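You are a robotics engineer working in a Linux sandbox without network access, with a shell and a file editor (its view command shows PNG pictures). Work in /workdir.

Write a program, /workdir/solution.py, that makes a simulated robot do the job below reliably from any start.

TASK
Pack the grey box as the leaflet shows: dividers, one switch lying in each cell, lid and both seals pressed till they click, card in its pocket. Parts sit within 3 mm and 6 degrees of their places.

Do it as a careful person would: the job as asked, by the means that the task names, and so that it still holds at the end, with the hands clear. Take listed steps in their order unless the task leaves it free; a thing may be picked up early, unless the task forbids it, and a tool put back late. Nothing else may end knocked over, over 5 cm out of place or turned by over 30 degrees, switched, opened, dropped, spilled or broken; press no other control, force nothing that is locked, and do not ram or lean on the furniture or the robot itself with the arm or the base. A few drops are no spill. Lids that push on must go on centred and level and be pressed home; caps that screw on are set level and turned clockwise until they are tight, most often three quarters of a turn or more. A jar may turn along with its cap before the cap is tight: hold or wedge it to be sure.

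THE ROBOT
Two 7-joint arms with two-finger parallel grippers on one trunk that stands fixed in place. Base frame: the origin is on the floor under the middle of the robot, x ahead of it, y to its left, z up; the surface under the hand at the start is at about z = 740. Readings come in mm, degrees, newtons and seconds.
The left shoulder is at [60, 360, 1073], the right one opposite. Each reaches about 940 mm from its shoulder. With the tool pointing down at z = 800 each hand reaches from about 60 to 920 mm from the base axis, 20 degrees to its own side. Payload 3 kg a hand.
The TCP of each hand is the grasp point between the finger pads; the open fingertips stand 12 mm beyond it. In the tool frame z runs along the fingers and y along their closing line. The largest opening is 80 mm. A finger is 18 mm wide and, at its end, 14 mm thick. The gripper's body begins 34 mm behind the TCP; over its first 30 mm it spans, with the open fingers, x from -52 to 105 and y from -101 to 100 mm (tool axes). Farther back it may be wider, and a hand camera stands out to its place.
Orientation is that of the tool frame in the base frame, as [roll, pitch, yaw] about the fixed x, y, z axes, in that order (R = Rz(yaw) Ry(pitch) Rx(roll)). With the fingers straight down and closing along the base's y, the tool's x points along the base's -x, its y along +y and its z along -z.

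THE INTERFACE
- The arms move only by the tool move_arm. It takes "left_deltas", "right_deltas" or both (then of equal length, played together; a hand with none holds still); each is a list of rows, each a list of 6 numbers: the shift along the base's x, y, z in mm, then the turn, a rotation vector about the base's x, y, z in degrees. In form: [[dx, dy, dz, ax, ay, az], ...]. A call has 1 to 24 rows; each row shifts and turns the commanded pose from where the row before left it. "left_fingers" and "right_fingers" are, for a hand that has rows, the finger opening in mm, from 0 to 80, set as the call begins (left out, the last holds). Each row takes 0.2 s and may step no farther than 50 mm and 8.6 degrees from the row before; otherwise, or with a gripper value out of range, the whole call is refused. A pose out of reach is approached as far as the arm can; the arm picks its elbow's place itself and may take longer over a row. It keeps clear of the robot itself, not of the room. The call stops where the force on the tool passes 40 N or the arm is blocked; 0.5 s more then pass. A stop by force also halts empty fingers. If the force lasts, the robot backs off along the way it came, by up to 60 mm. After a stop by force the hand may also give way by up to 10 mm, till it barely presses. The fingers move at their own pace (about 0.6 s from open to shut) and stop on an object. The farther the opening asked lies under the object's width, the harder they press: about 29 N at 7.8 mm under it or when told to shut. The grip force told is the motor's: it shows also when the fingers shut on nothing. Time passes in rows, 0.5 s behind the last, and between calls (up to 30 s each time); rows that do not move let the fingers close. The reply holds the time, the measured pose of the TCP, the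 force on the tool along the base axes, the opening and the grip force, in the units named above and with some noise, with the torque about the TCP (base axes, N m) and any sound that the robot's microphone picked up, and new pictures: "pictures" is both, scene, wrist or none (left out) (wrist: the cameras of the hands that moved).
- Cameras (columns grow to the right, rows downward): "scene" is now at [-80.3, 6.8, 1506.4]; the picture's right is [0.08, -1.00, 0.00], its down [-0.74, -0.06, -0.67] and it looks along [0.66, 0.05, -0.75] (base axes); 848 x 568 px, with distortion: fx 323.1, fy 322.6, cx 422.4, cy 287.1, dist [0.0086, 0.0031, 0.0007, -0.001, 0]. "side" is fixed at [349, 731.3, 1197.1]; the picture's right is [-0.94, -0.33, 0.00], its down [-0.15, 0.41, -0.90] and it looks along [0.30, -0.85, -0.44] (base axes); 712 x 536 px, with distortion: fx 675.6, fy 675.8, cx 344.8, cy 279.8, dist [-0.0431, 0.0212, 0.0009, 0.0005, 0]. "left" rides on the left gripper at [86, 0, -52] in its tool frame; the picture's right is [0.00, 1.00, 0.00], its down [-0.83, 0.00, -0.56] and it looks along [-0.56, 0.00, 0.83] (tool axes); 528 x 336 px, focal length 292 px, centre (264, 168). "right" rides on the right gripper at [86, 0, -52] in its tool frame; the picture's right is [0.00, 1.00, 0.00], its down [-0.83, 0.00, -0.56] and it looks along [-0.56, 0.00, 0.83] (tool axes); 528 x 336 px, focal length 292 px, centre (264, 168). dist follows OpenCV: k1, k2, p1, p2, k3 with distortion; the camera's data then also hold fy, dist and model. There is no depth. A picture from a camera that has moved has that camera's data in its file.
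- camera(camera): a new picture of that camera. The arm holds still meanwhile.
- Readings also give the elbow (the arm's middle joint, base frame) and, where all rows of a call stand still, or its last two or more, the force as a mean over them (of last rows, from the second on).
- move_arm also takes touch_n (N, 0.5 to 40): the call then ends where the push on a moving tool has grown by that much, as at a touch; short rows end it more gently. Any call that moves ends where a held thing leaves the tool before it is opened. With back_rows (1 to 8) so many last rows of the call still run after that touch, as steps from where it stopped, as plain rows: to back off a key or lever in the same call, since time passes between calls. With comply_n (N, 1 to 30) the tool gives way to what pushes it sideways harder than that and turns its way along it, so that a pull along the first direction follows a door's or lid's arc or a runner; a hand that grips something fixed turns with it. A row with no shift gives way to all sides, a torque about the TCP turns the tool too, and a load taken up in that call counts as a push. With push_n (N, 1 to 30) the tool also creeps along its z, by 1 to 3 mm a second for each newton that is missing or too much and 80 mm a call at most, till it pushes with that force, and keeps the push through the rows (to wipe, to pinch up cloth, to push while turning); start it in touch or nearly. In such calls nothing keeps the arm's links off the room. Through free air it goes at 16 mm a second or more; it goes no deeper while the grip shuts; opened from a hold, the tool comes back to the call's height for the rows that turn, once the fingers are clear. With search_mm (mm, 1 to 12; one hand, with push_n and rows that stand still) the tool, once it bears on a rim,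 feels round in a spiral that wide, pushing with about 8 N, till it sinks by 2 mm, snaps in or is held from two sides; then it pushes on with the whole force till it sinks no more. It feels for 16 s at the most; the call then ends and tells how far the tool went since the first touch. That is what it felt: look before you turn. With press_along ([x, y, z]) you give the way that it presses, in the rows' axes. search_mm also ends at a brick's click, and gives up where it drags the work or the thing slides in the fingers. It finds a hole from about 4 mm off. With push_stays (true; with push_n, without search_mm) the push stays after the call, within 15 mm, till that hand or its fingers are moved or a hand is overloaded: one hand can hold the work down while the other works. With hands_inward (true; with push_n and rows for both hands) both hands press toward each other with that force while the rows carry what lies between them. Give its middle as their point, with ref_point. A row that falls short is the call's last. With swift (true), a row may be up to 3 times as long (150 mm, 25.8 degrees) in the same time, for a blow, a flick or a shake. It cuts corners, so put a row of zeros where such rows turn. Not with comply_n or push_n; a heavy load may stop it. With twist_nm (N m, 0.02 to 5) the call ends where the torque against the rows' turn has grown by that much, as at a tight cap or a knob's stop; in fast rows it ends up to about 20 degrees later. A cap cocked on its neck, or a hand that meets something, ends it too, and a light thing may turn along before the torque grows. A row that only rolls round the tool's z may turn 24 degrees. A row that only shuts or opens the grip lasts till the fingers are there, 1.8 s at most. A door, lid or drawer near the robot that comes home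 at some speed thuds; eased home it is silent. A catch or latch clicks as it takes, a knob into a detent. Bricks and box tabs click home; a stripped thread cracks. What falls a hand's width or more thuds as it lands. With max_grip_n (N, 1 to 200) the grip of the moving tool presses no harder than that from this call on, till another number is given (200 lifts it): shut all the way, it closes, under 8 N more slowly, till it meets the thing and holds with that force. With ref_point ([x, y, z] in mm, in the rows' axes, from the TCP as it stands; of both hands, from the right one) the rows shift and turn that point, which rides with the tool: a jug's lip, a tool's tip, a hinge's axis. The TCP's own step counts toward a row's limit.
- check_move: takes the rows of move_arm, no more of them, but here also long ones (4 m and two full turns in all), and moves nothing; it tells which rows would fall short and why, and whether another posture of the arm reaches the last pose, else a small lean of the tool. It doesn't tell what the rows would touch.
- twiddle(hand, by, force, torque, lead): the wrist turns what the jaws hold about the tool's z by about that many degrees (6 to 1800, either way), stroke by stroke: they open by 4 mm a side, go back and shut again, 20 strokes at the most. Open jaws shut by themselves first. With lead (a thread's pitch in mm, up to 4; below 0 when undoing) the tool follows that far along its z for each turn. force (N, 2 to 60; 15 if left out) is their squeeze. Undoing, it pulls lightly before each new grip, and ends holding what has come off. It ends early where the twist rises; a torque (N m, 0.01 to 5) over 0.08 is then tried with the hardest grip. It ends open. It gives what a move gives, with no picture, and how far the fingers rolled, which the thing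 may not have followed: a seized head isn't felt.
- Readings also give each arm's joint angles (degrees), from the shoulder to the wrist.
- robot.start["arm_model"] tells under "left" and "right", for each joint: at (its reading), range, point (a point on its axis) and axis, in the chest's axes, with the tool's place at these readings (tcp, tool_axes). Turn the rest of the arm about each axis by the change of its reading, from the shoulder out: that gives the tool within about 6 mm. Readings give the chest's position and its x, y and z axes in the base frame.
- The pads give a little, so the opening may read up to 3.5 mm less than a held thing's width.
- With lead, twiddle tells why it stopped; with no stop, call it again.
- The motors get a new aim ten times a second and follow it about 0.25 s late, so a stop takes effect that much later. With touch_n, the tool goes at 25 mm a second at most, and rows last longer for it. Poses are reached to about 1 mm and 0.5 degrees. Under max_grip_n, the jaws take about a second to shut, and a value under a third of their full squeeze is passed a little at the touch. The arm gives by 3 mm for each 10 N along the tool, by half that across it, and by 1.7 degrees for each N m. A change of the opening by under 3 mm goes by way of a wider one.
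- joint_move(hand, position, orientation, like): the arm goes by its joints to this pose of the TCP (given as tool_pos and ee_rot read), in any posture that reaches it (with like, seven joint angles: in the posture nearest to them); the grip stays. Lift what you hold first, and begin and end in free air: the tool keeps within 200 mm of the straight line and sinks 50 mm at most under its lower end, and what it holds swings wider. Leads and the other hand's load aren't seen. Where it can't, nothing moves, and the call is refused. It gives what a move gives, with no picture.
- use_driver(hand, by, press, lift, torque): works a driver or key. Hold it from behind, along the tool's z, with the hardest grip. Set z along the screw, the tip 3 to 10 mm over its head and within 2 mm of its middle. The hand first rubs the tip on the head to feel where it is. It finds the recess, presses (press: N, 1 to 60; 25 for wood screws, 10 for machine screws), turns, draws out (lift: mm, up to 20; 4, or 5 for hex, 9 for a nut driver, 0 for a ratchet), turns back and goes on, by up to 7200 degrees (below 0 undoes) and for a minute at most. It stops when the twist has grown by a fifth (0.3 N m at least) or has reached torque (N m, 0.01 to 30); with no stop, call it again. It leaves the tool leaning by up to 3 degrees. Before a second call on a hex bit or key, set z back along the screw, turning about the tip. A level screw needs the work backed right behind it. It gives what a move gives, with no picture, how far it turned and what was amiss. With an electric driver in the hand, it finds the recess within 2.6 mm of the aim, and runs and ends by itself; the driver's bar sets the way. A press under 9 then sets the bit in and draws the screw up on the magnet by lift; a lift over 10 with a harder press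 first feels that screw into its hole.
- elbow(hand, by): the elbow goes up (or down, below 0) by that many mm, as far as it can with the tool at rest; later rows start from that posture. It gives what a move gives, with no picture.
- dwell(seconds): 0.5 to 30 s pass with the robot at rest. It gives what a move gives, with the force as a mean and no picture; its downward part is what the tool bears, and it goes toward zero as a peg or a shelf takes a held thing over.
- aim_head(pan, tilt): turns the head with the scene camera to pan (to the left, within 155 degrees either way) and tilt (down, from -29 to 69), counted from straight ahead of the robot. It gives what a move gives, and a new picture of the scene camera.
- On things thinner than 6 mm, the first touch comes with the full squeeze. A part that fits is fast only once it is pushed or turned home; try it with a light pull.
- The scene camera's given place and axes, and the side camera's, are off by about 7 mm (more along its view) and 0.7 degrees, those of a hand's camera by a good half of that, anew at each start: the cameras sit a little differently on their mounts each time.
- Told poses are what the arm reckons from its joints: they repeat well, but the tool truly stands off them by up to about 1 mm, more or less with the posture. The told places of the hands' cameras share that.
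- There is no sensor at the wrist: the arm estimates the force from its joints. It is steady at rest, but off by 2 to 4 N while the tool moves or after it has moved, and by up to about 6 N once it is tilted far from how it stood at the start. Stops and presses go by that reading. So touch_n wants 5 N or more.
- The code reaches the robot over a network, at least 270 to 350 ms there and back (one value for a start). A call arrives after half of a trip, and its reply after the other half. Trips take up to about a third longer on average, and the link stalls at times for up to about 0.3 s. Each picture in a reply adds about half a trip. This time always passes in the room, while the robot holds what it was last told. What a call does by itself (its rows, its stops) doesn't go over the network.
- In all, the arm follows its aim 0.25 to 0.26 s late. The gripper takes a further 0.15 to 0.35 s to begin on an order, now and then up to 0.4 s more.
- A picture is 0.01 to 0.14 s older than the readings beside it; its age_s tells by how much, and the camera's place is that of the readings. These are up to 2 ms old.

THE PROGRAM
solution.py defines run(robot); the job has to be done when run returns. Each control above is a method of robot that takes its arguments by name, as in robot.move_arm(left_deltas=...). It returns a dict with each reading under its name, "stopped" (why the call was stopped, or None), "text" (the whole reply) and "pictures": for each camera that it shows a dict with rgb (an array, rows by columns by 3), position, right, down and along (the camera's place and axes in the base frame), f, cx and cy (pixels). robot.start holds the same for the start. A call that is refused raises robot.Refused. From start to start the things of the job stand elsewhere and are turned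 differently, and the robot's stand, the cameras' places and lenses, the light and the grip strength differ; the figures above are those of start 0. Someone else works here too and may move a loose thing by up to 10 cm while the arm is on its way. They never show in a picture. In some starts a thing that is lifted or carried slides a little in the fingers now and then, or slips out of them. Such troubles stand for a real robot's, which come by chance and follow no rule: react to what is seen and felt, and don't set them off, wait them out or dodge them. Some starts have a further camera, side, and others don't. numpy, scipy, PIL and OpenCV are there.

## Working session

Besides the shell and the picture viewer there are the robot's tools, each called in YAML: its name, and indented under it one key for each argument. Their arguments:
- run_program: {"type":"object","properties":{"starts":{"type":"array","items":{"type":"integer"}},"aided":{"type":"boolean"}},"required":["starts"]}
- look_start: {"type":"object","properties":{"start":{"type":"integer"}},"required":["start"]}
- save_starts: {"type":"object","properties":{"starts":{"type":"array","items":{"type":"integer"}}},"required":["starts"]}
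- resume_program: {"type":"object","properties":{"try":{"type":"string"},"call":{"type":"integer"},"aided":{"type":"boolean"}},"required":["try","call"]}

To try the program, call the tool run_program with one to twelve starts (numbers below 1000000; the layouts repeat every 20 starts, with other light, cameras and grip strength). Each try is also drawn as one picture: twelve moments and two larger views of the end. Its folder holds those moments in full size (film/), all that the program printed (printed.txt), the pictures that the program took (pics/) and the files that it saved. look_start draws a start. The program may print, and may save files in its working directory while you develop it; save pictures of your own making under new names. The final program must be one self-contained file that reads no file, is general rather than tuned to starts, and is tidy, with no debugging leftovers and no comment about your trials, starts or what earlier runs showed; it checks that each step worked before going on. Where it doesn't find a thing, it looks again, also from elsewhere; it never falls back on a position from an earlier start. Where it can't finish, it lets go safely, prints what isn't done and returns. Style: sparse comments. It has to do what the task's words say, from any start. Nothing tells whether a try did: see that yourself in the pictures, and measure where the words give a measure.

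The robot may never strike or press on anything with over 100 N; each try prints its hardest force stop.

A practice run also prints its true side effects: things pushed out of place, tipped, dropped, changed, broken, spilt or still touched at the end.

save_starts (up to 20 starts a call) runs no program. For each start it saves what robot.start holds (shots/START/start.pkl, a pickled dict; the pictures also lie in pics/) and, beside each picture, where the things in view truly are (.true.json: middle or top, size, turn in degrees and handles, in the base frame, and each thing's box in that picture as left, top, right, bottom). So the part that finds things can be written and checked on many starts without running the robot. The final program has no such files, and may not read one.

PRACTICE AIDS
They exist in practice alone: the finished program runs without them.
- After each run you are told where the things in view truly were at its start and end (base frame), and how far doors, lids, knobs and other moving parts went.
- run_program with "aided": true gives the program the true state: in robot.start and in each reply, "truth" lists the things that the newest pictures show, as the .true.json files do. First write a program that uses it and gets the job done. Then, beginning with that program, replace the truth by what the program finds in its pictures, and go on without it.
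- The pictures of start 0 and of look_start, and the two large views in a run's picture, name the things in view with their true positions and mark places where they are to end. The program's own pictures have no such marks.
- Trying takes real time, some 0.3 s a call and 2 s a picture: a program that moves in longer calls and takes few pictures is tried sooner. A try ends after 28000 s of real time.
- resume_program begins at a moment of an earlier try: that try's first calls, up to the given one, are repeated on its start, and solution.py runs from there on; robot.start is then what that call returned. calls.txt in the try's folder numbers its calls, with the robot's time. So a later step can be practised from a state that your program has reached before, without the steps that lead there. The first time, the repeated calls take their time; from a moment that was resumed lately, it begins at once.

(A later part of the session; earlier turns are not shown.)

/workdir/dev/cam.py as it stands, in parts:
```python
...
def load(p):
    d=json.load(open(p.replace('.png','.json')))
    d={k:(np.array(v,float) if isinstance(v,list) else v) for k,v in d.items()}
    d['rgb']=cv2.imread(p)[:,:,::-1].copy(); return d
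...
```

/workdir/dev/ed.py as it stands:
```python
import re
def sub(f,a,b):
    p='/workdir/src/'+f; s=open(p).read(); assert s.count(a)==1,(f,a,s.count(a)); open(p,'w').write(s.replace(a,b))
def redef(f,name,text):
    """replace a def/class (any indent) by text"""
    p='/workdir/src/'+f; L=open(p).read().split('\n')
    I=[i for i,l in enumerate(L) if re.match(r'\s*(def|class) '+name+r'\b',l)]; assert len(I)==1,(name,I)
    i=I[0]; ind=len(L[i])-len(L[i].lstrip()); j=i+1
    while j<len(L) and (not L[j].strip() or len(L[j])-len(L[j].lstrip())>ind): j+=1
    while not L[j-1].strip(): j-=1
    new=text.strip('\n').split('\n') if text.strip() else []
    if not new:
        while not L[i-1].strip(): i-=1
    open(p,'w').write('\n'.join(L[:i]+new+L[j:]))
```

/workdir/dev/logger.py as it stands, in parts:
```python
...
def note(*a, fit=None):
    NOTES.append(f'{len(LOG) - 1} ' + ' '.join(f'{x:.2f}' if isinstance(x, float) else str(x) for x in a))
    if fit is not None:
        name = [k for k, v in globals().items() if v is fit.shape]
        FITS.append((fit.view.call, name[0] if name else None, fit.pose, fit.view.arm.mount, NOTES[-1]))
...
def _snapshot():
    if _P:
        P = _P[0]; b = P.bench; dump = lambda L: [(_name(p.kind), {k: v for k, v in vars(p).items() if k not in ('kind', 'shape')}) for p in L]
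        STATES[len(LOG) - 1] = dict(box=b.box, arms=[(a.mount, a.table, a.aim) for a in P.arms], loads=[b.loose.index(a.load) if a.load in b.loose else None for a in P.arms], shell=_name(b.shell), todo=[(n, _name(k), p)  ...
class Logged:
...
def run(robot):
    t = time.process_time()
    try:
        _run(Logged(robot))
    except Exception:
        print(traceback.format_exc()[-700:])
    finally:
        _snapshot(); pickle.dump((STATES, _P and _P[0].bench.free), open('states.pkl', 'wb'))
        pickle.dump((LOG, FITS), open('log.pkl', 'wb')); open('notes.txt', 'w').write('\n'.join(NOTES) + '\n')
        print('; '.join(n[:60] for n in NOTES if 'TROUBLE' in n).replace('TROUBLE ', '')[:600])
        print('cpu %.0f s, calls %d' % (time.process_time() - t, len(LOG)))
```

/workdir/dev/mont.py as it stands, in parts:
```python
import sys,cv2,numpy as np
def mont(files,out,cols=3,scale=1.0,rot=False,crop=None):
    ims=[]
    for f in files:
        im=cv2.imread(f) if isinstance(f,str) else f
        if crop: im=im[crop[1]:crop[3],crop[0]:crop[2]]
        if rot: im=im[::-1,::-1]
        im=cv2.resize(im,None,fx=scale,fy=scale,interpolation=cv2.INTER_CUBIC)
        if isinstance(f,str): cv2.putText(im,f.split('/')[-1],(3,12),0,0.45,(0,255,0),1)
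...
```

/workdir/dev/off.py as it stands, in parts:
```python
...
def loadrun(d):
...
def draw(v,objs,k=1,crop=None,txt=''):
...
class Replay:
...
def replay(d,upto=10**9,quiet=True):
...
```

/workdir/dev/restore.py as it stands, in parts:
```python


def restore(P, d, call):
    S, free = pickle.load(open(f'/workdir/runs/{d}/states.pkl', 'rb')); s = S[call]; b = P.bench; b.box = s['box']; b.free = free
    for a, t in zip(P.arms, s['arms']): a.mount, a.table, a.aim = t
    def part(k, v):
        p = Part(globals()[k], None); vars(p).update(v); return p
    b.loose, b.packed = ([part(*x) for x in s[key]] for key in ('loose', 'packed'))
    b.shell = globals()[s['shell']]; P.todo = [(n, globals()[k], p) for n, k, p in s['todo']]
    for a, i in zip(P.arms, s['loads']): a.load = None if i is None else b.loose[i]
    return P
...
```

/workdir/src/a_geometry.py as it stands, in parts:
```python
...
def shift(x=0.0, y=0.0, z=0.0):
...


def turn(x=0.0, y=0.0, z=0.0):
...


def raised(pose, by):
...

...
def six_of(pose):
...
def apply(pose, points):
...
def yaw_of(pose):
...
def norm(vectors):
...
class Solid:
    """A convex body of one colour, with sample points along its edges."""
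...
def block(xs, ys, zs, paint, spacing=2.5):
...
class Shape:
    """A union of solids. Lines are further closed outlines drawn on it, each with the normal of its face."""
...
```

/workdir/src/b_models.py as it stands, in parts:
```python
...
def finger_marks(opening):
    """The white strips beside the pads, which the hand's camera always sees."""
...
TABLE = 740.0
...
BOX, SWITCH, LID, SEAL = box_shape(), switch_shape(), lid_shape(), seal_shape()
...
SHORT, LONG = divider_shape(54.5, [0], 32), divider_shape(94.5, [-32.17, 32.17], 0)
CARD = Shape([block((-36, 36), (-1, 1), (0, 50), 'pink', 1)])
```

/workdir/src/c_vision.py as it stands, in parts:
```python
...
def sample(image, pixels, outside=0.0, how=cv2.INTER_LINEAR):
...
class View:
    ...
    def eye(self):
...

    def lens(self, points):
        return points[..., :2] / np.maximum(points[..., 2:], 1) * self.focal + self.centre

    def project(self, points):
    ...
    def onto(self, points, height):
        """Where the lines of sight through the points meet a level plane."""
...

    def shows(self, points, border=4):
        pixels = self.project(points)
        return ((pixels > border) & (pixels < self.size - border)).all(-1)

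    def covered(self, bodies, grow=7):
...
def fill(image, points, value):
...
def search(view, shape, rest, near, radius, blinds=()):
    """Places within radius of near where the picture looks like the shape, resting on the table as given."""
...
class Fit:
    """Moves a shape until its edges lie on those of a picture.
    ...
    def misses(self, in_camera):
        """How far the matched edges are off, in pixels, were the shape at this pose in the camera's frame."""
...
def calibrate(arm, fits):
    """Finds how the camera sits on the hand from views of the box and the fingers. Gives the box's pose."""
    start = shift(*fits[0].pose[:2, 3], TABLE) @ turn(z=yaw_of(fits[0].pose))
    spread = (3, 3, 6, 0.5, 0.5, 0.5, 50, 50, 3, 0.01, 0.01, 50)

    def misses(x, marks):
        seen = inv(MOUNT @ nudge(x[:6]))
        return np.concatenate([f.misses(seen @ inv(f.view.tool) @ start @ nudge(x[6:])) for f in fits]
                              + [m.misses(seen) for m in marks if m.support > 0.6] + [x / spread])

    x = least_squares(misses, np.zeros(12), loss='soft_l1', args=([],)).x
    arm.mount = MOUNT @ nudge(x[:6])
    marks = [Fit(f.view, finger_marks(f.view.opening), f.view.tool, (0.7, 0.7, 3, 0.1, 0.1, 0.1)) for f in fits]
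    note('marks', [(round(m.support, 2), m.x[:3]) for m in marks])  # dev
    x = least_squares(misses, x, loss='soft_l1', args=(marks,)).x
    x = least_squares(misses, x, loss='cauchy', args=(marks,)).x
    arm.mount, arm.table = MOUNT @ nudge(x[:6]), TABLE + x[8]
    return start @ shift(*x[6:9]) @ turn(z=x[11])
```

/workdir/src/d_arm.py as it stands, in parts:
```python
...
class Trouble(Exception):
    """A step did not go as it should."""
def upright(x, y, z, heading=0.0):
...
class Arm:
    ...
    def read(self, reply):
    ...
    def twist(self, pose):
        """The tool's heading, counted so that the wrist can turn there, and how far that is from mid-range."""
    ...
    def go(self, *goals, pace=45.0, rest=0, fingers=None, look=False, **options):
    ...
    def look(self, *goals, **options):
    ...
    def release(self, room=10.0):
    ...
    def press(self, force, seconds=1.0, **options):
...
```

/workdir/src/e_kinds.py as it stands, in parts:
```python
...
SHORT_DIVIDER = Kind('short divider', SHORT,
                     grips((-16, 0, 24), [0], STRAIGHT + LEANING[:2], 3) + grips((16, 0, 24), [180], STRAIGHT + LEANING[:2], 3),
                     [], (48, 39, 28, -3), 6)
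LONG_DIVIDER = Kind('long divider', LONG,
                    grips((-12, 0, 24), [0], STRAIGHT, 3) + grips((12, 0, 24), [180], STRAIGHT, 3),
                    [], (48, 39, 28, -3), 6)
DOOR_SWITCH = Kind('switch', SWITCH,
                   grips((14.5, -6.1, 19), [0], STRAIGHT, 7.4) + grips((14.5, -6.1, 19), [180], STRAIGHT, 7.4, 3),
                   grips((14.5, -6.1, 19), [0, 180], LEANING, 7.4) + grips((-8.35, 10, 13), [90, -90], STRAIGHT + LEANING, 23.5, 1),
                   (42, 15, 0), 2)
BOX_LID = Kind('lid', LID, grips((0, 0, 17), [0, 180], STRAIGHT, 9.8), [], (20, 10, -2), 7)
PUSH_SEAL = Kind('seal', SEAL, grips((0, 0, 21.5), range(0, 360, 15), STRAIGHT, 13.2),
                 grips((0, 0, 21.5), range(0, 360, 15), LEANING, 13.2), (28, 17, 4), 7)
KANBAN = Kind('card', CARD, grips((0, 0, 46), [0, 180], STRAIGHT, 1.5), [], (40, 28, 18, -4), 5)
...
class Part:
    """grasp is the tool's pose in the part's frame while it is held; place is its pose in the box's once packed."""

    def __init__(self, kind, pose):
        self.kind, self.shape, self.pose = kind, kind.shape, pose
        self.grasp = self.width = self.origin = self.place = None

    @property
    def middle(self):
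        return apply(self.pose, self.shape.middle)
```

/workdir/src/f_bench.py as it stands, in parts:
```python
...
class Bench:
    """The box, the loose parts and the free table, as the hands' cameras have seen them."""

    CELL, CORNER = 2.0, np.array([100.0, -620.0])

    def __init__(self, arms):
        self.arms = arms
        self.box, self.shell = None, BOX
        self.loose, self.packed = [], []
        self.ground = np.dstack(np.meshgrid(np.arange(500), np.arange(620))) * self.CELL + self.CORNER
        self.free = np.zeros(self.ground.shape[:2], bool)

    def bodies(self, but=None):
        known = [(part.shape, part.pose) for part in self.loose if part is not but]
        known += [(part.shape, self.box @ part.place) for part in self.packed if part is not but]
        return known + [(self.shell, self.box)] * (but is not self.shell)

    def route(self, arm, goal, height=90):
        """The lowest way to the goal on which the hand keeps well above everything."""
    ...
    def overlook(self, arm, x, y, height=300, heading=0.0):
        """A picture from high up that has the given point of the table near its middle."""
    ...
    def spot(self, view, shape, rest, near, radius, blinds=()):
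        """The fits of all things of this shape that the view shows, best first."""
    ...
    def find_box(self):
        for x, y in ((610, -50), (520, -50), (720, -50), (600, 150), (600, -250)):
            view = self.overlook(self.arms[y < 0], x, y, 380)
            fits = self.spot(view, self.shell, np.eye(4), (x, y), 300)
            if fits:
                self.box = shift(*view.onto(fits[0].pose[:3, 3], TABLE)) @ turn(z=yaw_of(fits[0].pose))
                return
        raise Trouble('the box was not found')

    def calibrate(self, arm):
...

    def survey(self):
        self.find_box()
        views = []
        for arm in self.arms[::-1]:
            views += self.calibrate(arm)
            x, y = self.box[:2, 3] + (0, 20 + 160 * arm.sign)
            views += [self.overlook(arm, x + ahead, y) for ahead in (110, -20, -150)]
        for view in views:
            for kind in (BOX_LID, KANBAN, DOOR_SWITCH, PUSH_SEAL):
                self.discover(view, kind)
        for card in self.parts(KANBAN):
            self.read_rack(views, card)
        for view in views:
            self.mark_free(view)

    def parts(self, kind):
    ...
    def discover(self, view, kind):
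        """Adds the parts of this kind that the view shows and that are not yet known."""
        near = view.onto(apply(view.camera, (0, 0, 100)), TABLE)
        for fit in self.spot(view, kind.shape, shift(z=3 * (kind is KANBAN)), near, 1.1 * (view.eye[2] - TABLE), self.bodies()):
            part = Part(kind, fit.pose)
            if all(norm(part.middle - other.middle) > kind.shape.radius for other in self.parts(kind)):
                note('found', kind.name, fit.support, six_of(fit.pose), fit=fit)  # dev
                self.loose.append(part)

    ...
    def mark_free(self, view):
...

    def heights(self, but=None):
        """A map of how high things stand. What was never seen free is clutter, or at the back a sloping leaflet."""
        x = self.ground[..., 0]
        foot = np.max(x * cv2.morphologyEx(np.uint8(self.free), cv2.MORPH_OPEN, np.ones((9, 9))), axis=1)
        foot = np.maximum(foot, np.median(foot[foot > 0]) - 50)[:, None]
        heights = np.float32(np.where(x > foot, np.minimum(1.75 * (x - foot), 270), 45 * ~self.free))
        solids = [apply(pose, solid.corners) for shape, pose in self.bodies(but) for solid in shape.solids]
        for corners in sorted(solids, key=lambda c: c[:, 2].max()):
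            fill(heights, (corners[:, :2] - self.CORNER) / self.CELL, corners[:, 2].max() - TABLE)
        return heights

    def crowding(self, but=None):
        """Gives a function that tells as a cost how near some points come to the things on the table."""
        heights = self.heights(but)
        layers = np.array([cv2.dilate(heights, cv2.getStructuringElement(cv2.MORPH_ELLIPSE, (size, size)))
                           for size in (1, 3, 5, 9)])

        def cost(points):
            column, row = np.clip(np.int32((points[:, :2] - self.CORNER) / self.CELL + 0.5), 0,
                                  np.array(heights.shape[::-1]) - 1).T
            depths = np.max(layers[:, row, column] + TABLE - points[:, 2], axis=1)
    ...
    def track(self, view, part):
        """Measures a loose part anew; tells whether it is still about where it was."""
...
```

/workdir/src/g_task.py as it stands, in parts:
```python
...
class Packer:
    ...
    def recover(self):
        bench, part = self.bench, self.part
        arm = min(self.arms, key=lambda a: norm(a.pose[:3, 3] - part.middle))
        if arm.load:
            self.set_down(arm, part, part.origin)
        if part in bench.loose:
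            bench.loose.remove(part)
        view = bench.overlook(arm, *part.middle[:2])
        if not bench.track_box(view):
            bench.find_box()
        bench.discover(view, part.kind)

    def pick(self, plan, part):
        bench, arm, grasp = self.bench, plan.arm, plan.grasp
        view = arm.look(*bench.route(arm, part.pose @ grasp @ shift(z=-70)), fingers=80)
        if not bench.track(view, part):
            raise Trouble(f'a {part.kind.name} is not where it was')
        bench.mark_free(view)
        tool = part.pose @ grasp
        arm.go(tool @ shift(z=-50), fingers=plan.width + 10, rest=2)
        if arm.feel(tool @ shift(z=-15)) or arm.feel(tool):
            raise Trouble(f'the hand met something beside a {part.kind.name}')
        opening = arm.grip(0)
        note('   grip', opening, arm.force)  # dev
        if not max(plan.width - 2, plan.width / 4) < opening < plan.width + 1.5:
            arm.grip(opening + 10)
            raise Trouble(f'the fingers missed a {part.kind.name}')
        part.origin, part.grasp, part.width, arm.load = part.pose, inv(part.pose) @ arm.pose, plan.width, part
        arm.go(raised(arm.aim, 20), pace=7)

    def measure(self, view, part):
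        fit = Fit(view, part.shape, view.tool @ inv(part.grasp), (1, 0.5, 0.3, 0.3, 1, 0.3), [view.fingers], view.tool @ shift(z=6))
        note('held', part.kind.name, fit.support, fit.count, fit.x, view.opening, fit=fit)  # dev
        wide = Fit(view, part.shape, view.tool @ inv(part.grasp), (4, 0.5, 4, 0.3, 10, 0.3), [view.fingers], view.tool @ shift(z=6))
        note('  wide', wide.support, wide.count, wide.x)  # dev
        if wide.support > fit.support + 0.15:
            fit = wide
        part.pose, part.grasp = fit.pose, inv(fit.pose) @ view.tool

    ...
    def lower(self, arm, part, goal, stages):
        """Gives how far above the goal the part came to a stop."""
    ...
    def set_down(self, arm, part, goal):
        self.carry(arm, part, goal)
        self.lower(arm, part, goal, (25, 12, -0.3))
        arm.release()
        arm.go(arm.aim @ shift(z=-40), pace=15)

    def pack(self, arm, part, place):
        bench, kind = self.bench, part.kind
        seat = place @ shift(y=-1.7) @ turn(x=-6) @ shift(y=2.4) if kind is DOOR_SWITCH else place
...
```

View /workdir/pics/b.png

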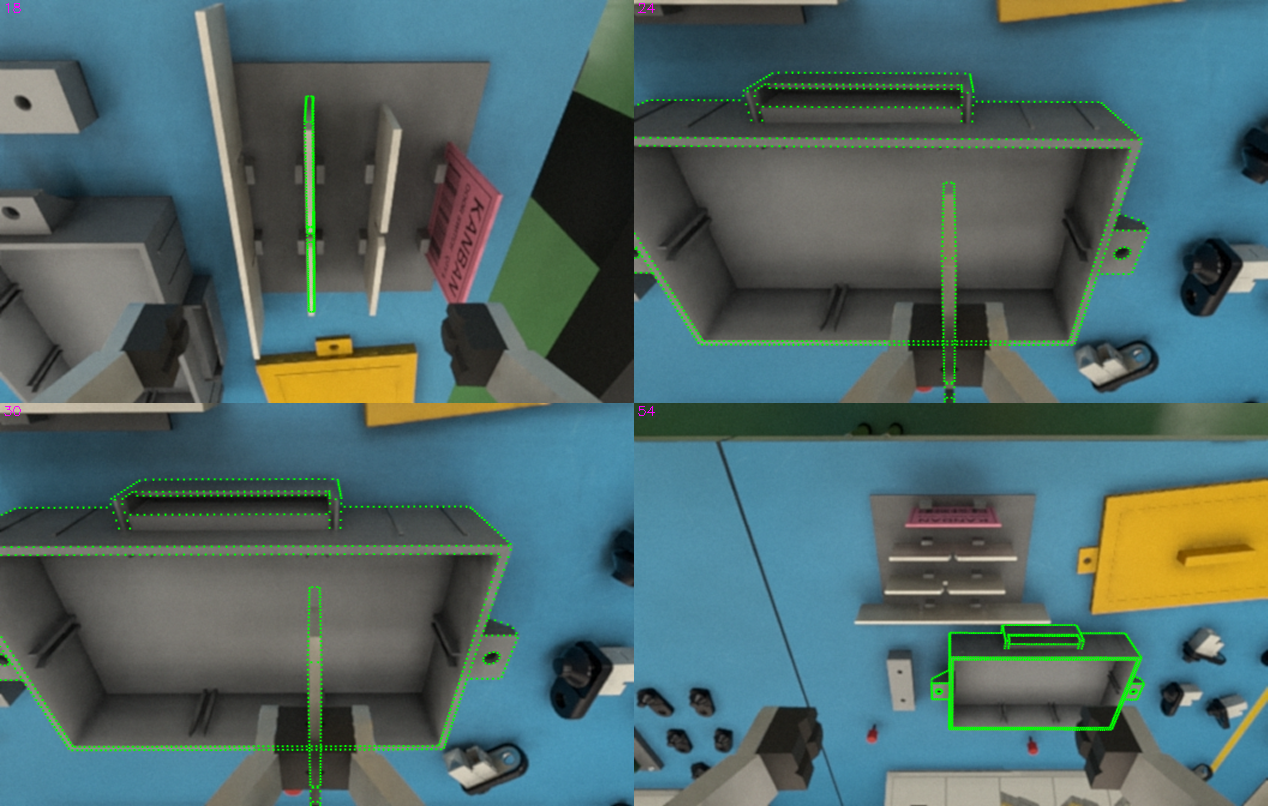

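View /workdir/pics/a.png

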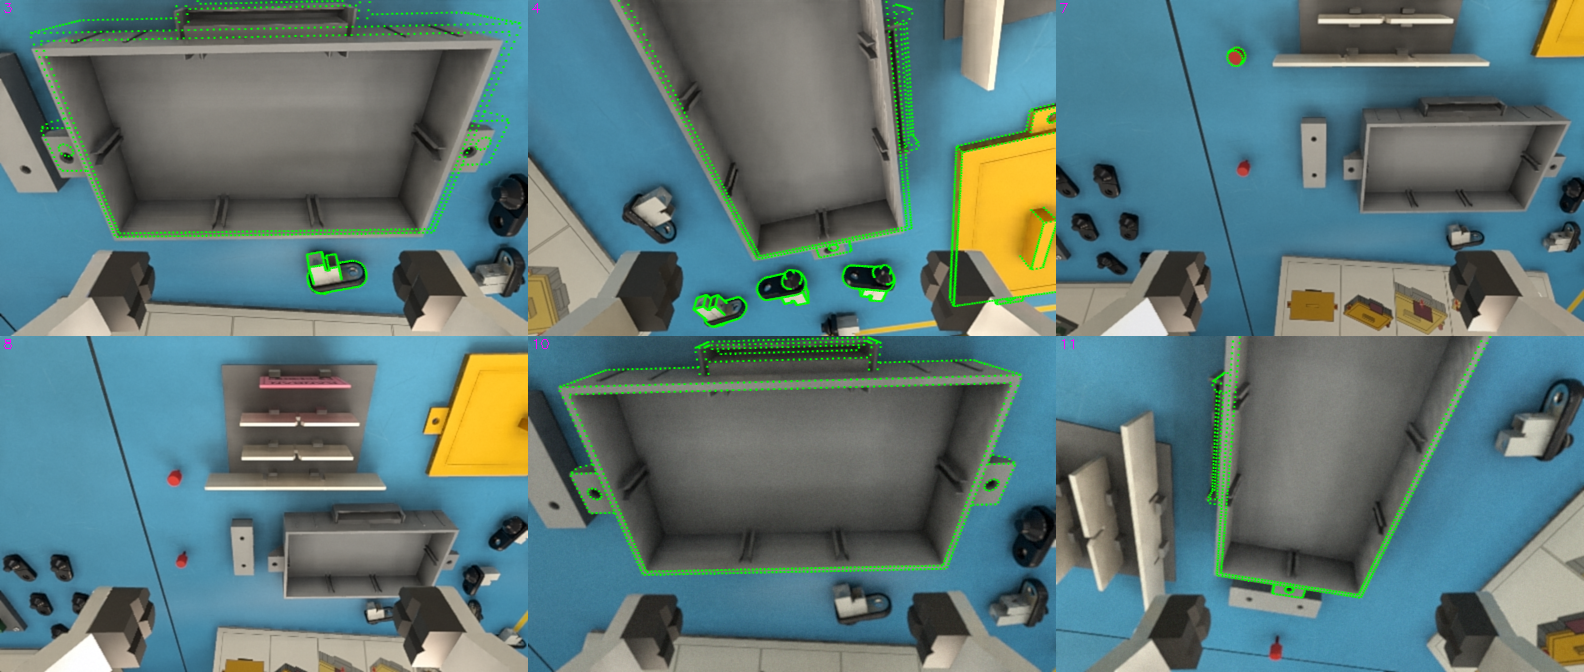

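```bash
cd /workdir/dev && grep -h 'marks\|mount' ../runs/022*/notes.txt ../runs/01[0-2]*/notes.txt | cut -c1-150; python3 - <<'EOF'
from off import *
LOG,FITS,arms,V,idx=loadrun('022_start4'); ims=[]
for i in (10,):
    v=V[i]; m=finger_marks(v.opening); f=Fit(v,m,v.tool,(0.7,0.7,3,.1,.1,.1)); print(f.x,f.support,v.opening)
    for T in (v.tool,f.pose): ims.append(draw(v,[(m,T)],3,(20,235,510,336)))
mont(ims,'/workdir/pics/a.png',1)
EOF
```

```text
5 marks [(0.87, array([ 0.16, -0.01, -0.84])), (0.85, array([ 0.09,  0.17, -0.87])), (0.85, array([-0.06,  0.14, -0.8 ]))]
5 mount [-1.04  1.73 -1.95 -0.04  0.12  0.02] [683.97 -47.   740.19   0.     0.   -81.87]
12 marks [(0.87, array([-0.08,  0.1 , -2.04])), (0.86, array([ 0.08,  0.07, -2.07])), (0.86, array([ 0.17, -0.09, -2.01]))]
12 mount [-3.71  0.05 -4.04  0.11 -0.18  0.3 ] [683.69 -48.28 740.3    0.     0.   -82.05]
5 marks [(0.83, array([ 0.  , -0.1 ,  0.29])), (0.84, array([0.11, 0.08, 0.42])), (0.81, array([0.1 , 0.17, 0.05]))]
5 mount [-3.25  4.99  5.49  0.32 -0.02  0.11] [ 514.79 -106.93  740.51    0.      0.    -88.97]
12 marks [(0.81, array([ 0.3 , -0.33,  4.29])), (0.81, array([-0.26, -0.5 ,  4.48])), (0.83, array([-0.36,  0.1 ,  4.6 ]))]
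12 mount [-0.38  0.19 -0.03 -0.28 -0.14  0.56] [ 514.85 -107.5   740.81    0.      0.    -89.1 ]
5 marks [(0.81, array([ 0.13,  0.26, -1.53])), (0.84, array([-0.18,  0.22, -1.52])), (0.84, array([-0.14, -0.15, -1.9 ]))]
5 mount [ 0.14  0.83 -7.76  0.37  0.25  0.13] [551.67 -53.43 740.03  -0.    -0.   -90.2 ]
12 marks [(0.91, array([-0.09, -0.17, -0.96])), (0.87, array([-0.2 ,  0.02, -1.  ])), (0.93, array([ 0.06,  0.18, -0.86]))]
12 mount [ 2.16  0.86 -0.06  0.43  0.39  0.  ] [551.79 -53.42 739.93  -0.    -0.   -90.25]
5 marks [(0.56, array([-0.12,  0.02,  0.27])), (0.61, array([-0.01, -0.06, -0.59])), (0.83, array([ 0.15, -0.06, -4.84]))]
5 mount [ 0.03  1.07 -7.92  0.47  0.25  0.02] [551.67 -53.69 740.37  -0.    -0.   -90.12]
12 marks [(0.89, array([ 0.15,  0.  , -0.75])), (0.86, array([ 0.02, -0.17, -0.78])), (0.88, array([-0.05, -0.12, -0.5 ]))]
12 mount [ 1.7   0.71  0.06  0.35  0.55 -0.13] [551.84 -53.39 739.71  -0.    -0.   -90.08]
5 marks [(0.56, array([-0.12,  0.02,  0.27])), (0.61, array([-0.01, -0.06, -0.59])), (0.83, array([ 0.15, -0.06, -4.84]))]
5 mount [ 0.03  1.07 -7.92  0.47  0.25  0.02] [551.67 -53.69 740.37  -0.    -0.   -90.12]
12 marks [(0.89, array([ 0.15,  0.  , -0.75])), (0.86, array([ 0.02, -0.17, -0.78])), (0.88, array([-0.05, -0.12, -0.5 ]))]
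12 mount [ 1.7   0.71  0.06  0.35  0.55 -0.13] [551.84 -53.39 739.71  -0.    -0.   -90.08]
5 marks [(0.81, array([-0.02, -0.06, -1.57])), (0.85, array([ 0.08, -0.01, -1.62])), (0.84, array([ 0.13,  0.05, -2.06]))]
5 mount [ 0.42  0.87 -7.79  0.4   0.1   0.11] [551.92 -53.63 740.14  -0.    -0.   -90.25]
12 marks [(0.85, array([-0.02,  0.16,  6.06])), (0.79, array([0.1 , 0.05, 5.99])), (0.82, array([ 0.16, -0.15,  5.08]))]
12 mount [ 1.6   0.81  0.01  0.43  0.57 -0.19] [551.75 -53.33 739.86  -0.    -0.   -90.02]
[-0.41  1.2  -1.21 -0.02 -0.01  0.04] 0.7618301492818804 80.0
```

View /workdir/pics/a.png

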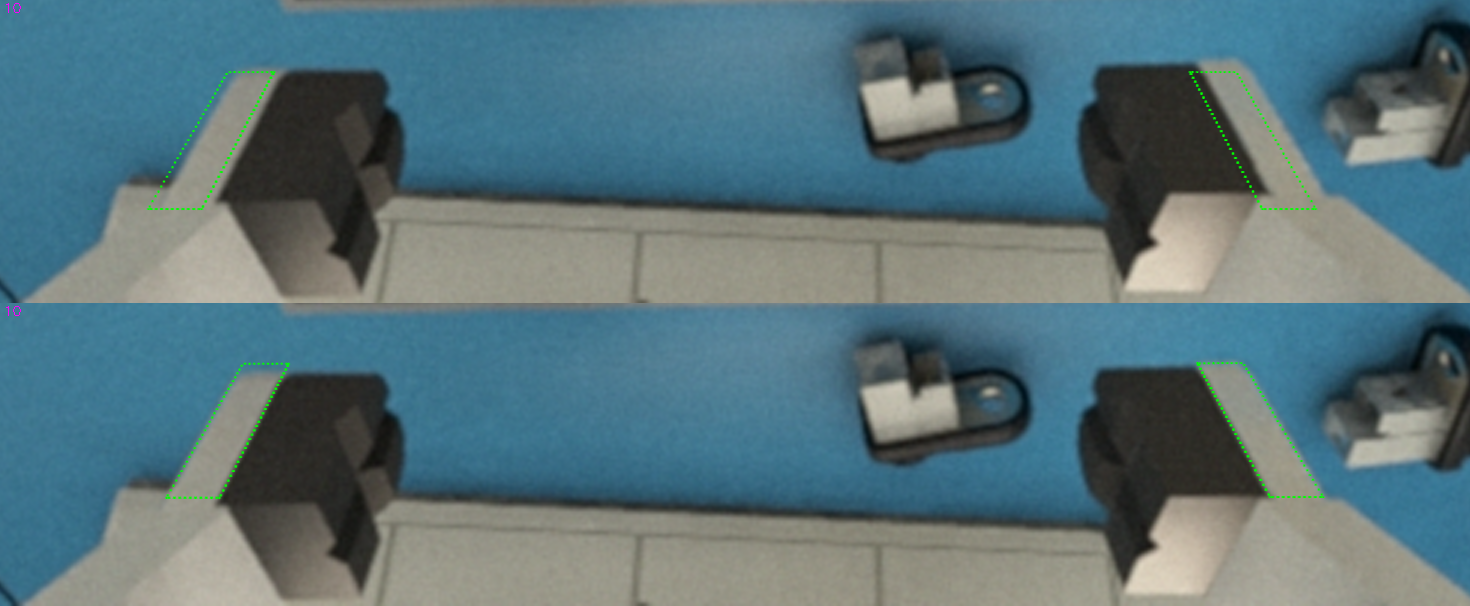

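```bash
cd /workdir/dev && cat >> off.py <<'EOF'
def state(d,call=None):
    S,free=pickle.load(open(f'/workdir/runs/{d}/states.pkl','rb'))
    if call is None: call=min(k for k in S if len(S[k]['loose']))
    exec(open('/workdir/dev/restore.py').read(),globals())
    return restore(Packer(Replay(d)),d,call)
def hmap(b):
    h=b.heights(); return cv2.applyColorMap(np.uint8(np.clip(h.T[::-1,::-1]*3,0,255)),cv2.COLORMAP_JET)
EOF
python3 - <<'EOF'
from off import *
mont([hmap(state(d).bench) for d in ('022_start0','022_start8','022_start4')],'/workdir/pics/a.png',3)
EOF
```

```text
(no output)
```

View /workdir/pics/a.png

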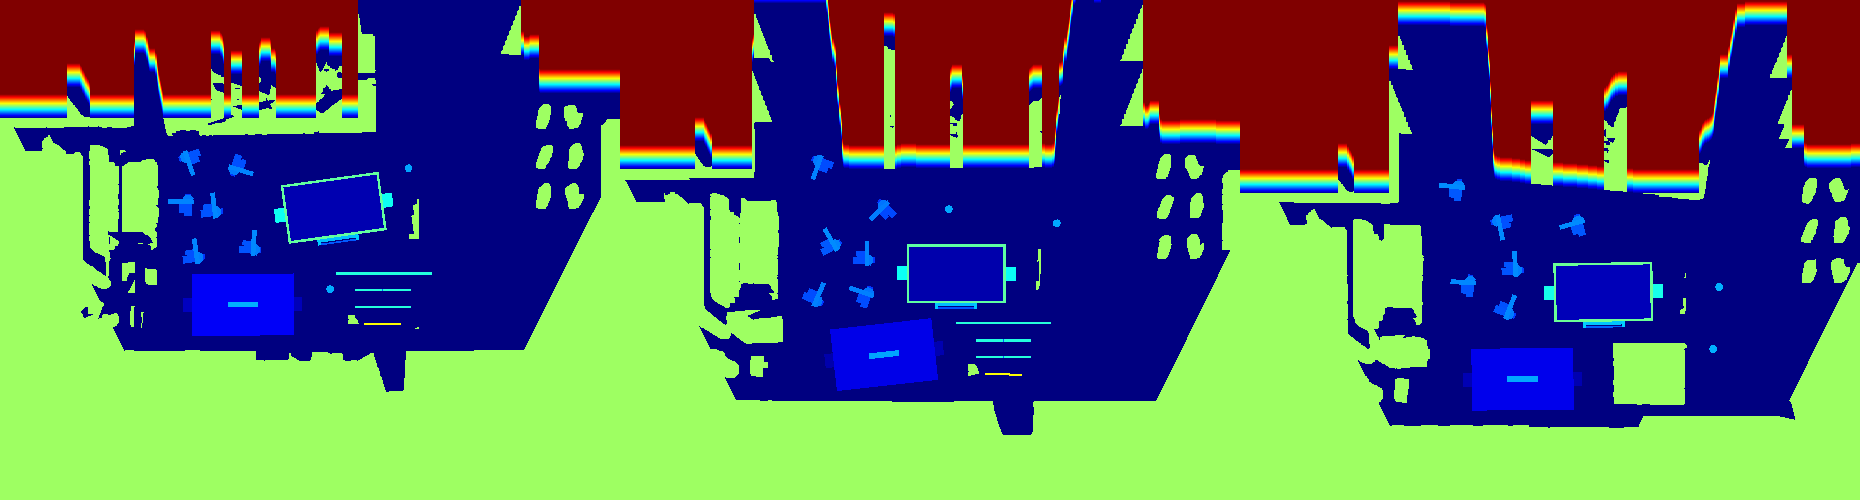

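```bash
cd /workdir/dev && python3 - <<'EOF'
from ed import *
s=open('/workdir/src/b_models.py').read()
s+='''RACK = Shape([block((-70, 70), (-9, 112), (0, 3), 'grey')])
RACK_ROWS = ((CARD, 0), (SHORT, 35), (SHORT, 69), (LONG, 103))
FULL_RACK = Shape([Solid(shape.corners + (0, behind, 3), shape.solids[0].paint) for shape, behind in RACK_ROWS])
'''
open('/workdir/src/b_models.py','w').write(s)
sub('f_bench.py',"        self.box, self.shell = None, BOX\n","        self.box, self.shell, self.rack = None, BOX, None\n")
sub('f_bench.py',"        self.free = np.zeros(self.ground.shape[:2], bool)\n","        self.sights = np.zeros(self.ground.shape[:2], np.uint8)\n")
sub('f_bench.py',"    CELL, CORNER = 2.0, np.array([100.0, -620.0])\n","    CELL, CORNER = 2.0, np.array([100.0, -620.0])\n    UNSEEN, HIDDEN, TAKEN, FREE = range(4)\n")
sub('f_bench.py',"        return known + [(self.shell, self.box)] * (but is not self.shell)","        return known + [(self.shell, self.box)] * (but is not self.shell) + [(RACK, self.rack)] * (self.rack is not None)")
redef('f_bench.py','survey','''
    def survey(self):
        self.find_box()
        views = []
        for arm in self.arms[::-1]:
            views += self.calibrate(arm)
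            x, y = self.box[:2, 3] + (0, 20 + 160 * arm.sign)
            views += [self.overlook(arm, x + ahead, y) for ahead in (110, -30, -170)]
        self.read_rack(views)
        for view in views:
            for kind in (BOX_LID, DOOR_SWITCH, PUSH_SEAL):
                self.discover(view, kind)
        for view in views:
            self.chart(view)
''')
redef('f_bench.py','read_rack','''
    def read_rack(self, views):
        """The dividers stand in a row behind the card."""
        fits = [fit for view in views for fit in self.spot(view, FULL_RACK, np.eye(4), *view.field, self.bodies())]
        note('rack', [(round(f.support, 2), f.count) for f in fits])  # dev
        if not fits:
            raise Trouble('the rack was not found')
        pose = max(fits, key=lambda fit: fit.evidence).pose
        self.rack = shift(*pose[:2, 3], TABLE) @ turn(z=yaw_of(pose))
        kinds = {kind.shape: kind for kind in (KANBAN, SHORT_DIVIDER, LONG_DIVIDER)}
        self.loose += [Part(kinds[shape], self.rack @ shift(0, behind, 3)) for shape, behind in RACK_ROWS]
''')
sub('f_bench.py',"""        near = view.onto(apply(view.camera, (0, 0, 100)), TABLE)
        for fit in self.spot(view, kind.shape, shift(z=3 * (kind is KANBAN)), near, 1.1 * (view.eye[2] - TABLE), self.bodies()):
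""","""        for fit in self.spot(view, kind.shape, np.eye(4), *view.field, self.bodies()):
""")
sub('c_vision.py',"    def lens(self",'''    @property
    def field(self):
        """The middle and the radius of the patch of table that the picture shows well."""
        return self.onto(apply(self.camera, (0, 0, 100)), TABLE), 1.1 * (self.eye[2] - TABLE)

    def lens(self''')
redef('f_bench.py','mark_free','''
    def chart(self, view):
        """Notes where the view shows bare table, the yellow tape included."""
        pixels = view.project(np.insert(self.ground, 2, TABLE, axis=2))
        shown = ~view.covered([view.fingers])
        shown, known, blue, yellow = (sample(np.uint8(mask & shown), pixels, how=cv2.INTER_NEAREST) for mask in (
            shown, view.covered(self.bodies()), view.paints['blue'] > 0.5, view.paints['yellow'] > 0.5))
        tape = yellow & ~known & cv2.morphologyEx(blue | known, cv2.MORPH_CLOSE, np.ones((13, 13)))
        free = cv2.morphologyEx(blue | tape, cv2.MORPH_CLOSE, np.ones((5, 5)))
        sights = np.select([free > 0, known > 0, shown > 0], [self.FREE, self.HIDDEN, self.TAKEN], self.UNSEEN)
        self.sights = np.maximum(self.sights, sights)
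''')
sub('g_task.py','bench.mark_free(view)','bench.chart(view)')
redef('f_bench.py','heights','''
    def heights(self, but=None):
        """A map of how high things stand. What is not known or free is clutter, or at the back a sloping leaflet."""
        x, y = self.ground[..., 0], self.ground[:, 0, 1]
        foot = np.max(x * cv2.morphologyEx(np.uint8(self.sights == self.FREE), cv2.MORPH_OPEN, np.ones((7, 7))), axis=1)
        foot = np.maximum(foot, np.median(foot[abs(y - self.box[1, 3]) < 150]) - 50)[:, None]
        clutter = np.isin(self.sights, (self.UNSEEN, self.TAKEN))
        heights = np.float32(np.maximum(np.clip(1.75 * (x - foot), 0, 270), 45 * (clutter & (x < foot - 2))))
        solids = [apply(pose, solid.corners) for shape, pose in self.bodies(but) for solid in shape.solids]
        for corners in sorted(solids, key=lambda c: c[:, 2].max()):
            fill(heights, (corners[:, :2] - self.CORNER) / self.CELL, corners[:, 2].max() - TABLE)
        return heights

    def clearings(self, part):
        """Points near the box where there is room to set the part down."""
        bare = np.uint8((self.heights(part) == 0) & (self.sights == self.FREE))
        roomy = cv2.distanceTransform(bare, cv2.DIST_L2, 5) * self.CELL > part.shape.radius + 20
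        points = self.ground[::15, ::15][roomy[::15, ::15]]
        return points[np.argsort(norm(points - self.box[:2, 3]))[:60]]
''')
sub('c_vision.py',"spread = (3, 3, 6, 0.5, 0.5, 0.5, 50, 50, 3, 0.01, 0.01, 50)\n\n    def misses(x, marks):\n","\n    def misses(x, marks):\n        spread = (3, 3, 6, 0.5, 0.5, 0.5, 50, 50, 1 if marks else 0.1, 0.01, 0.01, 50)\n")
sub('c_vision.py',"[0].pose))\n    \n","[0].pose))\n\n")
sub('g_task.py',"""        view = arm.look(*bench.route(arm, part.pose @ grasp @ shift(z=-70)), fingers=80)
""","""        above = part.pose @ grasp @ shift(z=-70)
        if part.kind in (SHORT_DIVIDER, LONG_DIVIDER, KANBAN):
            above = min((upright(*part.middle + (0, 0, 85), arm.twist(above)[0] + aside) for aside in (70, -70)), key=arm.strain)
        view = arm.look(*bench.route(arm, above), fingers=80)
""")
sub('g_task.py',"""        arm.go(tool @ shift(z=-50), fingers=plan.width + 10, rest=2)
""","""        arm.go(tool @ shift(z=-70), tool @ shift(z=-45), fingers=plan.width + 10, rest=2)
""")
sub('g_task.py',"""        if part in bench.loose:
            bench.loose.remove(part)
        view = bench.overlook(arm, *part.middle[:2])
""","""        view = bench.overlook(arm, *part.middle[:2])
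        if part in bench.loose and not bench.track(view, part):
            bench.loose.remove(part)
""")
sub('g_task.py',"""        self.lower(arm, part, goal, (25, 12, -0.3))
        arm.release()
""","""        self.lower(arm, part, goal, (25, 12, -0.3))
        if part.kind in (SHORT_DIVIDER, LONG_DIVIDER):
            arm.press(12)
        arm.release()
        part.pose = goal
""")
s=open('/workdir/src/e_kinds.py').read().replace("(48, 39, 28, -3), 6)","(48, 39, 28, -3), 14)"); open('/workdir/src/e_kinds.py','w').write(s)
sub('g_task.py',"if wide.support > fit.support + 0.15:","if wide.support > fit.support + 0.15 and part.kind in (DOOR_SWITCH, BOX_LID, PUSH_SEAL):")
EOF
sed -i 's/bench.free/bench.sights/; s/dict(box=b.box,/dict(box=b.box, rack=b.rack,/' logger.py; sed -i "s/b.free = free/b.sights = free; b.rack = s.get('rack')/" restore.py
python3 - <<'EOF'
from off import *
import off
ims=[]
for d in ('022_start0','022_start8','022_start4'):
    n=off.note; off.note=lambda *a,**k: n(*a) if a[0] in('rack','mount','marks') else None
    t=time.time(); P,V=replay(d,15,quiet=False); off.note=n; b=P.bench; print(len(b.loose), six_of(b.rack), time.time()-t); im=hmap(b)
    for x,y in b.clearings(b.parts(DOOR_SWITCH)[0]): cv2.circle(im,(int(619-(y+620)/2),int(499-(x-100)/2)),1,(255,255,255),-1)
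    ims.append(im)
ims.append(draw(V[8],b.bodies(),2,(130,0,440,250)))
mont(ims,'/workdir/pics/a.png',2)
EOF
```

```text
marks [(0.87, array([ 0.16, -0.01, -0.15])), (0.85, array([ 0.09,  0.17, -0.18])), (0.85, array([-0.06,  0.14, -0.12]))]
mount [-1.04  1.73 -1.95 -0.04  0.12  0.02] [683.97 -47.   740.19   0.     0.   -81.88]
marks [(0.88, array([-0.08,  0.09, -0.28])), (0.86, array([ 0.08,  0.06, -0.31])), (0.86, array([ 0.16, -0.08, -0.25]))]
mount [-3.7   0.05 -4.04  0.11 -0.18  0.3 ] [683.69 -48.28 740.3    0.     0.   -82.05]
rack []
replay ended Trouble('the rack was not found')Traceback (most recent call last):
  File "<stdin>", line 6, in <module>
  File "/workdir/src/a_geometry.py", line 39, in six_of
    return np.r_[pose[:3, 3], Rotation.from_matrix(pose[:3, :3]).as_rotvec(degrees=True)]
                 ~~~~^^^^^^^
TypeError: 'NoneType' object is not subscriptable
```

View /workdir/pics/a.png

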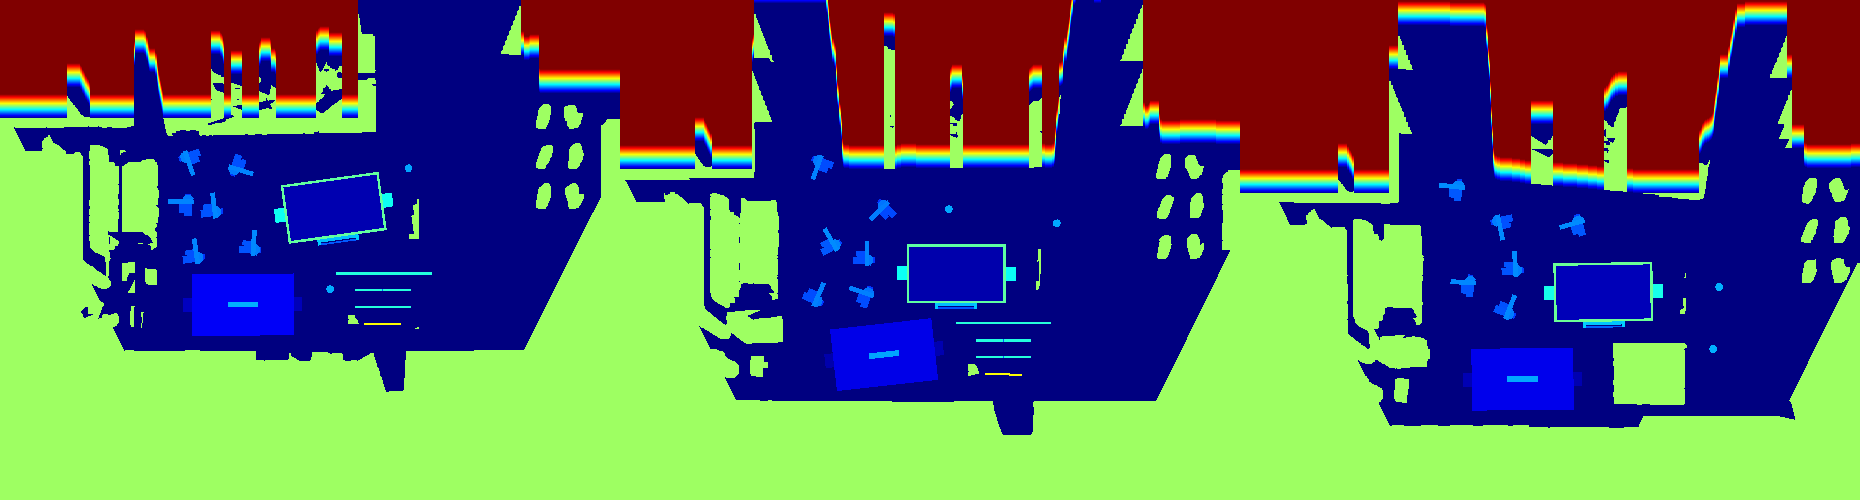

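```bash
cd /workdir/dev && python3 - <<'EOF'
from off import *
FULL2=Shape(FULL_RACK.solids+RACK.solids)
for d in ('022_start0','022_start8','022_start4'):
    P,V=replay(d,15); b=P.bench
    for i in (7,8,15):
      v=V[i]
      for sh in (FULL_RACK,FULL2):
        r=search(v,sh,np.eye(4),*v.field,b.bodies())[:2]
        print(d,i,[(round(float(s),2),six_of(p)[[0,1,5]].round(),round(Fit(v,sh,p,(7,7,4,.5,.5,4),[v.fingers,*b.bodies()]).support,2)) for s,p in r])
EOF
```

```text
replay ended Trouble('the rack was not found')
022_start0 7 [(0.36, array([1091.,  -73.,   70.]), 0.23), (0.29, array([916.,  98.,  75.]), 0.33)]
022_start0 7 [(0.26, array([1088.,  -36.,   90.]), 0.29)]
022_start0 8 [(0.45, array([ 452., -147.,  -95.]), 0.77), (0.31, array([ 768.,  -18., -110.]), 0.34)]
022_start0 8 [(0.5, array([ 452., -147.,  -90.]), 0.82), (0.29, array([949., -61.,  90.]), 0.52)]
022_start0 15 [(0.34, array([932.,  62.,  90.]), 0.39), (0.3, array([780., -50., -60.]), 0.27)]
022_start0 15 [(0.29, array([932.,  78.,  55.]), 0.43)]
replay ended Trouble('the rack was not found')
022_start8 7 [(0.3, array([ 708., -128., -105.]), 0.22), (0.25, array([821., 102.,  55.]), 0.33)]
022_start8 7 []
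022_start8 8 [(0.51, array([ 349., -146.,  -90.]), 0.75), (0.32, array([ 862., -151.,   90.]), 0.45)]
022_start8 8 [(0.45, array([ 350., -146.,  -90.]), 0.83)]
022_start8 15 [(0.3, array([858.,  75.,  90.]), 0.78), (0.28, array([858.,   4.,  95.]), 0.96)]
022_start8 15 []
022_start4 7 [(0.33, array([ 637., -211., -100.]), 0.31), (0.28, array([ 666.,  -44., -125.]), 0.31)]
022_start4 7 []
022_start4 8 [(0.32, array([ 791., -210.,   90.]), 0.34), (0.31, array([ 639.,  -45., -105.]), 0.32)]
022_start4 8 [(0.3, array([ 820., -189.,   85.]), 0.3)]
022_start4 15 [(0.32, array([822., -51.,  85.]), 0.38), (0.27, array([ 539.,  470., -175.]), 0.35)]
022_start4 15 []
```

```bash
cd /workdir/dev && python3 - <<'EOF'
from off import *
FULL2=Shape(FULL_RACK.solids+RACK.solids); ims=[]
for d in ('022_start0','022_start8','022_start4'):
    P,V=replay(d,15); b=P.bench
    for i,v in V.items():
        r=search(v,CARD,shift(z=3),*v.field,b.bodies())[:2]
        for s,p in r:
            F=[Fit(v,FULL2,p@shift(z=-3)@turn(z=a),(4,4,1,.5,.5,4),[v.fingers,*b.bodies()]) for a in (0,180)]
            print(d,i,round(float(s),2),six_of(p)[[0,1,5]].round(),[(round(f.support,2),f.count) for f in F])
    v=V[8]; ims+=[v.rgb[:120,150:380,::-1],cv2.cvtColor(np.uint8(v.paints['pink'][:120,150:380]*255),8)]
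    y,x=np.unravel_index(np.argmin(cv2.blur(np.log((v.rgb[...,1]+8.)/(v.rgb[...,0]+8.))[:100,200:330],(21,5))),(100,130)); print(cv2.blur(v.rgb,(21,3))[y,x+200])
mont(ims,'/workdir/pics/a.png',6)
EOF
```

```text
replay ended Trouble('the rack was not found')
022_start0 5 0.43 [ 443. -150.  145.] [(0.41, 186), (0.23, 495)]
022_start0 6 0.39 [998. 154.  55.] [(0.37, 375), (0.44, 398)]
022_start0 8 0.86 [ 451. -147.   90.] [(0.33, 304), (0.76, 740)]
022_start0 13 0.32 [1003.   18.    5.] [(0.48, 789), (0.38, 475)]
022_start0 14 0.27 [907.  69.  10.] [(0.38, 841), (0.43, 715)]
[125  73  88]
replay ended Trouble('the rack was not found')
022_start8 5 0.56 [ 336. -158.   65.] [(0.3, 258), (0.27, 412)]
022_start8 8 0.87 [ 350. -149.   90.] [(0.25, 451), (0.82, 740)]
[56 53 50]
022_start4 6 0.25 [905. -76.  35.] [(0.41, 394), (0.28, 724)]
[215 128 140]
```

View /workdir/pics/a.png

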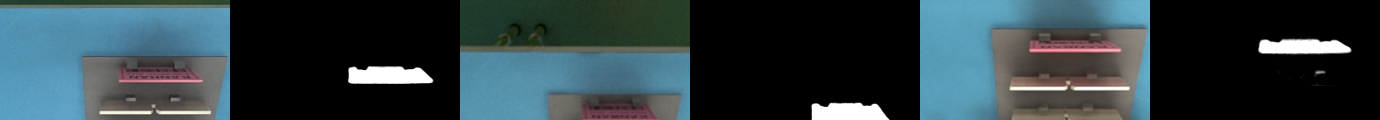

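```bash
cd /workdir/dev && python3 - <<'EOF'
from ed import *
sub('b_models.py',"FULL_RACK = Shape([Solid(shape.corners + (0, behind, 3), shape.solids[0].paint) for shape, behind in RACK_ROWS])","FULL_RACK = Shape(RACK.solids + [Solid(shape.corners + (0, y, 3), shape.solids[0].paint) for shape, y in RACK_ROWS])")
sub('c_vision.py',"    def shows(self",'''    def blobs(self, paint, height):
        """Where the largest patches of a paint would be, were they at this height."""
        _, _, stats, middles = cv2.connectedComponentsWithStats(np.uint8(self.paints[paint] > 0.5))
        rays = [np.r_[middles[k] - self.centre, self.focal] for k in np.argsort(-stats[:, 4])[1:4] if stats[k, 4] > 60]
        return [self.onto(apply(self.camera, ray), height) for ray in rays]

    def shows(self''')
redef('f_bench.py','read_rack','''
    def find_rack(self, views):
        """The dividers stand in a row behind the card."""
        fits = []
        for view in views:
            for near in view.blobs('pink', TABLE + 30):
                for _, pose in search(view, CARD, shift(z=3), near, 25)[:1]:
                    fits += [Fit(view, FULL_RACK, raised(pose, -3) @ turn(z=yaw), (4, 4, 1, 0.5, 0.5, 4),
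                                 [view.fingers, *self.bodies()]) for yaw in (0, 180)]
        best = max(fits, key=lambda fit: fit.evidence, default=None)
        note('rack', [(round(f.support, 2), f.count) for f in fits])  # dev
        if not best or best.support < 0.6:
            raise Trouble('the rack was not found')
        self.rack = shift(*best.pose[:2, 3], TABLE) @ turn(z=yaw_of(best.pose))
        kinds = {kind.shape: kind for kind in (KANBAN, SHORT_DIVIDER, LONG_DIVIDER)}
        self.loose += [Part(kinds[shape], self.rack @ shift(0, behind, 3)) for shape, behind in RACK_ROWS]
''')
sub('f_bench.py','self.read_rack(views)','self.find_rack(views)')
EOF
python3 - <<'EOF'
from off import *
import off
ims=[]
for d in ('022_start0','022_start8','022_start4'):
    n=off.note; off.note=lambda *a,**k: n(*a) if a[0] in('rack',) else None
    t=time.time(); P,V=replay(d,15,quiet=False); off.note=n; b=P.bench; print(len(b.loose), six_of(b.rack), time.time()-t); im=hmap(b)
    for x,y in b.clearings(b.parts(DOOR_SWITCH)[0]): cv2.circle(im,(int(619-(y+620)/2),int(499-(x-100)/2)),1,(255,255,255),-1)
    ims.append(im)
ims.append(draw(V[8],b.bodies(),2,(130,0,440,250)))
mont(ims,'/workdir/pics/a.png',2)
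EOF
```

```text
rack [(0.39, 191), (0.23, 491), (0.37, 370), (0.42, 409), (0.26, 359), (0.39, 703), (0.26, 304), (0.77, 740), (0.46, 844), (0.37, 471)]
13 [ 449.6  -146.84  740.      0.      0.    -89.91] 19.515684127807617
rack [(0.3, 263), (0.36, 372), (0.22, 529), (0.81, 740), (0.34, 172), (0.32, 672)]
13 [ 349.42 -147.97  740.     -0.     -0.    -90.01] 20.40338969230652
rack [(0.39, 153), (0.15, 492), (0.59, 149), (0.76, 720), (0.35, 169), (0.35, 570)]
13 [ 299.17 -197.83  740.      0.      0.    -89.72] 20.49590563774109
```

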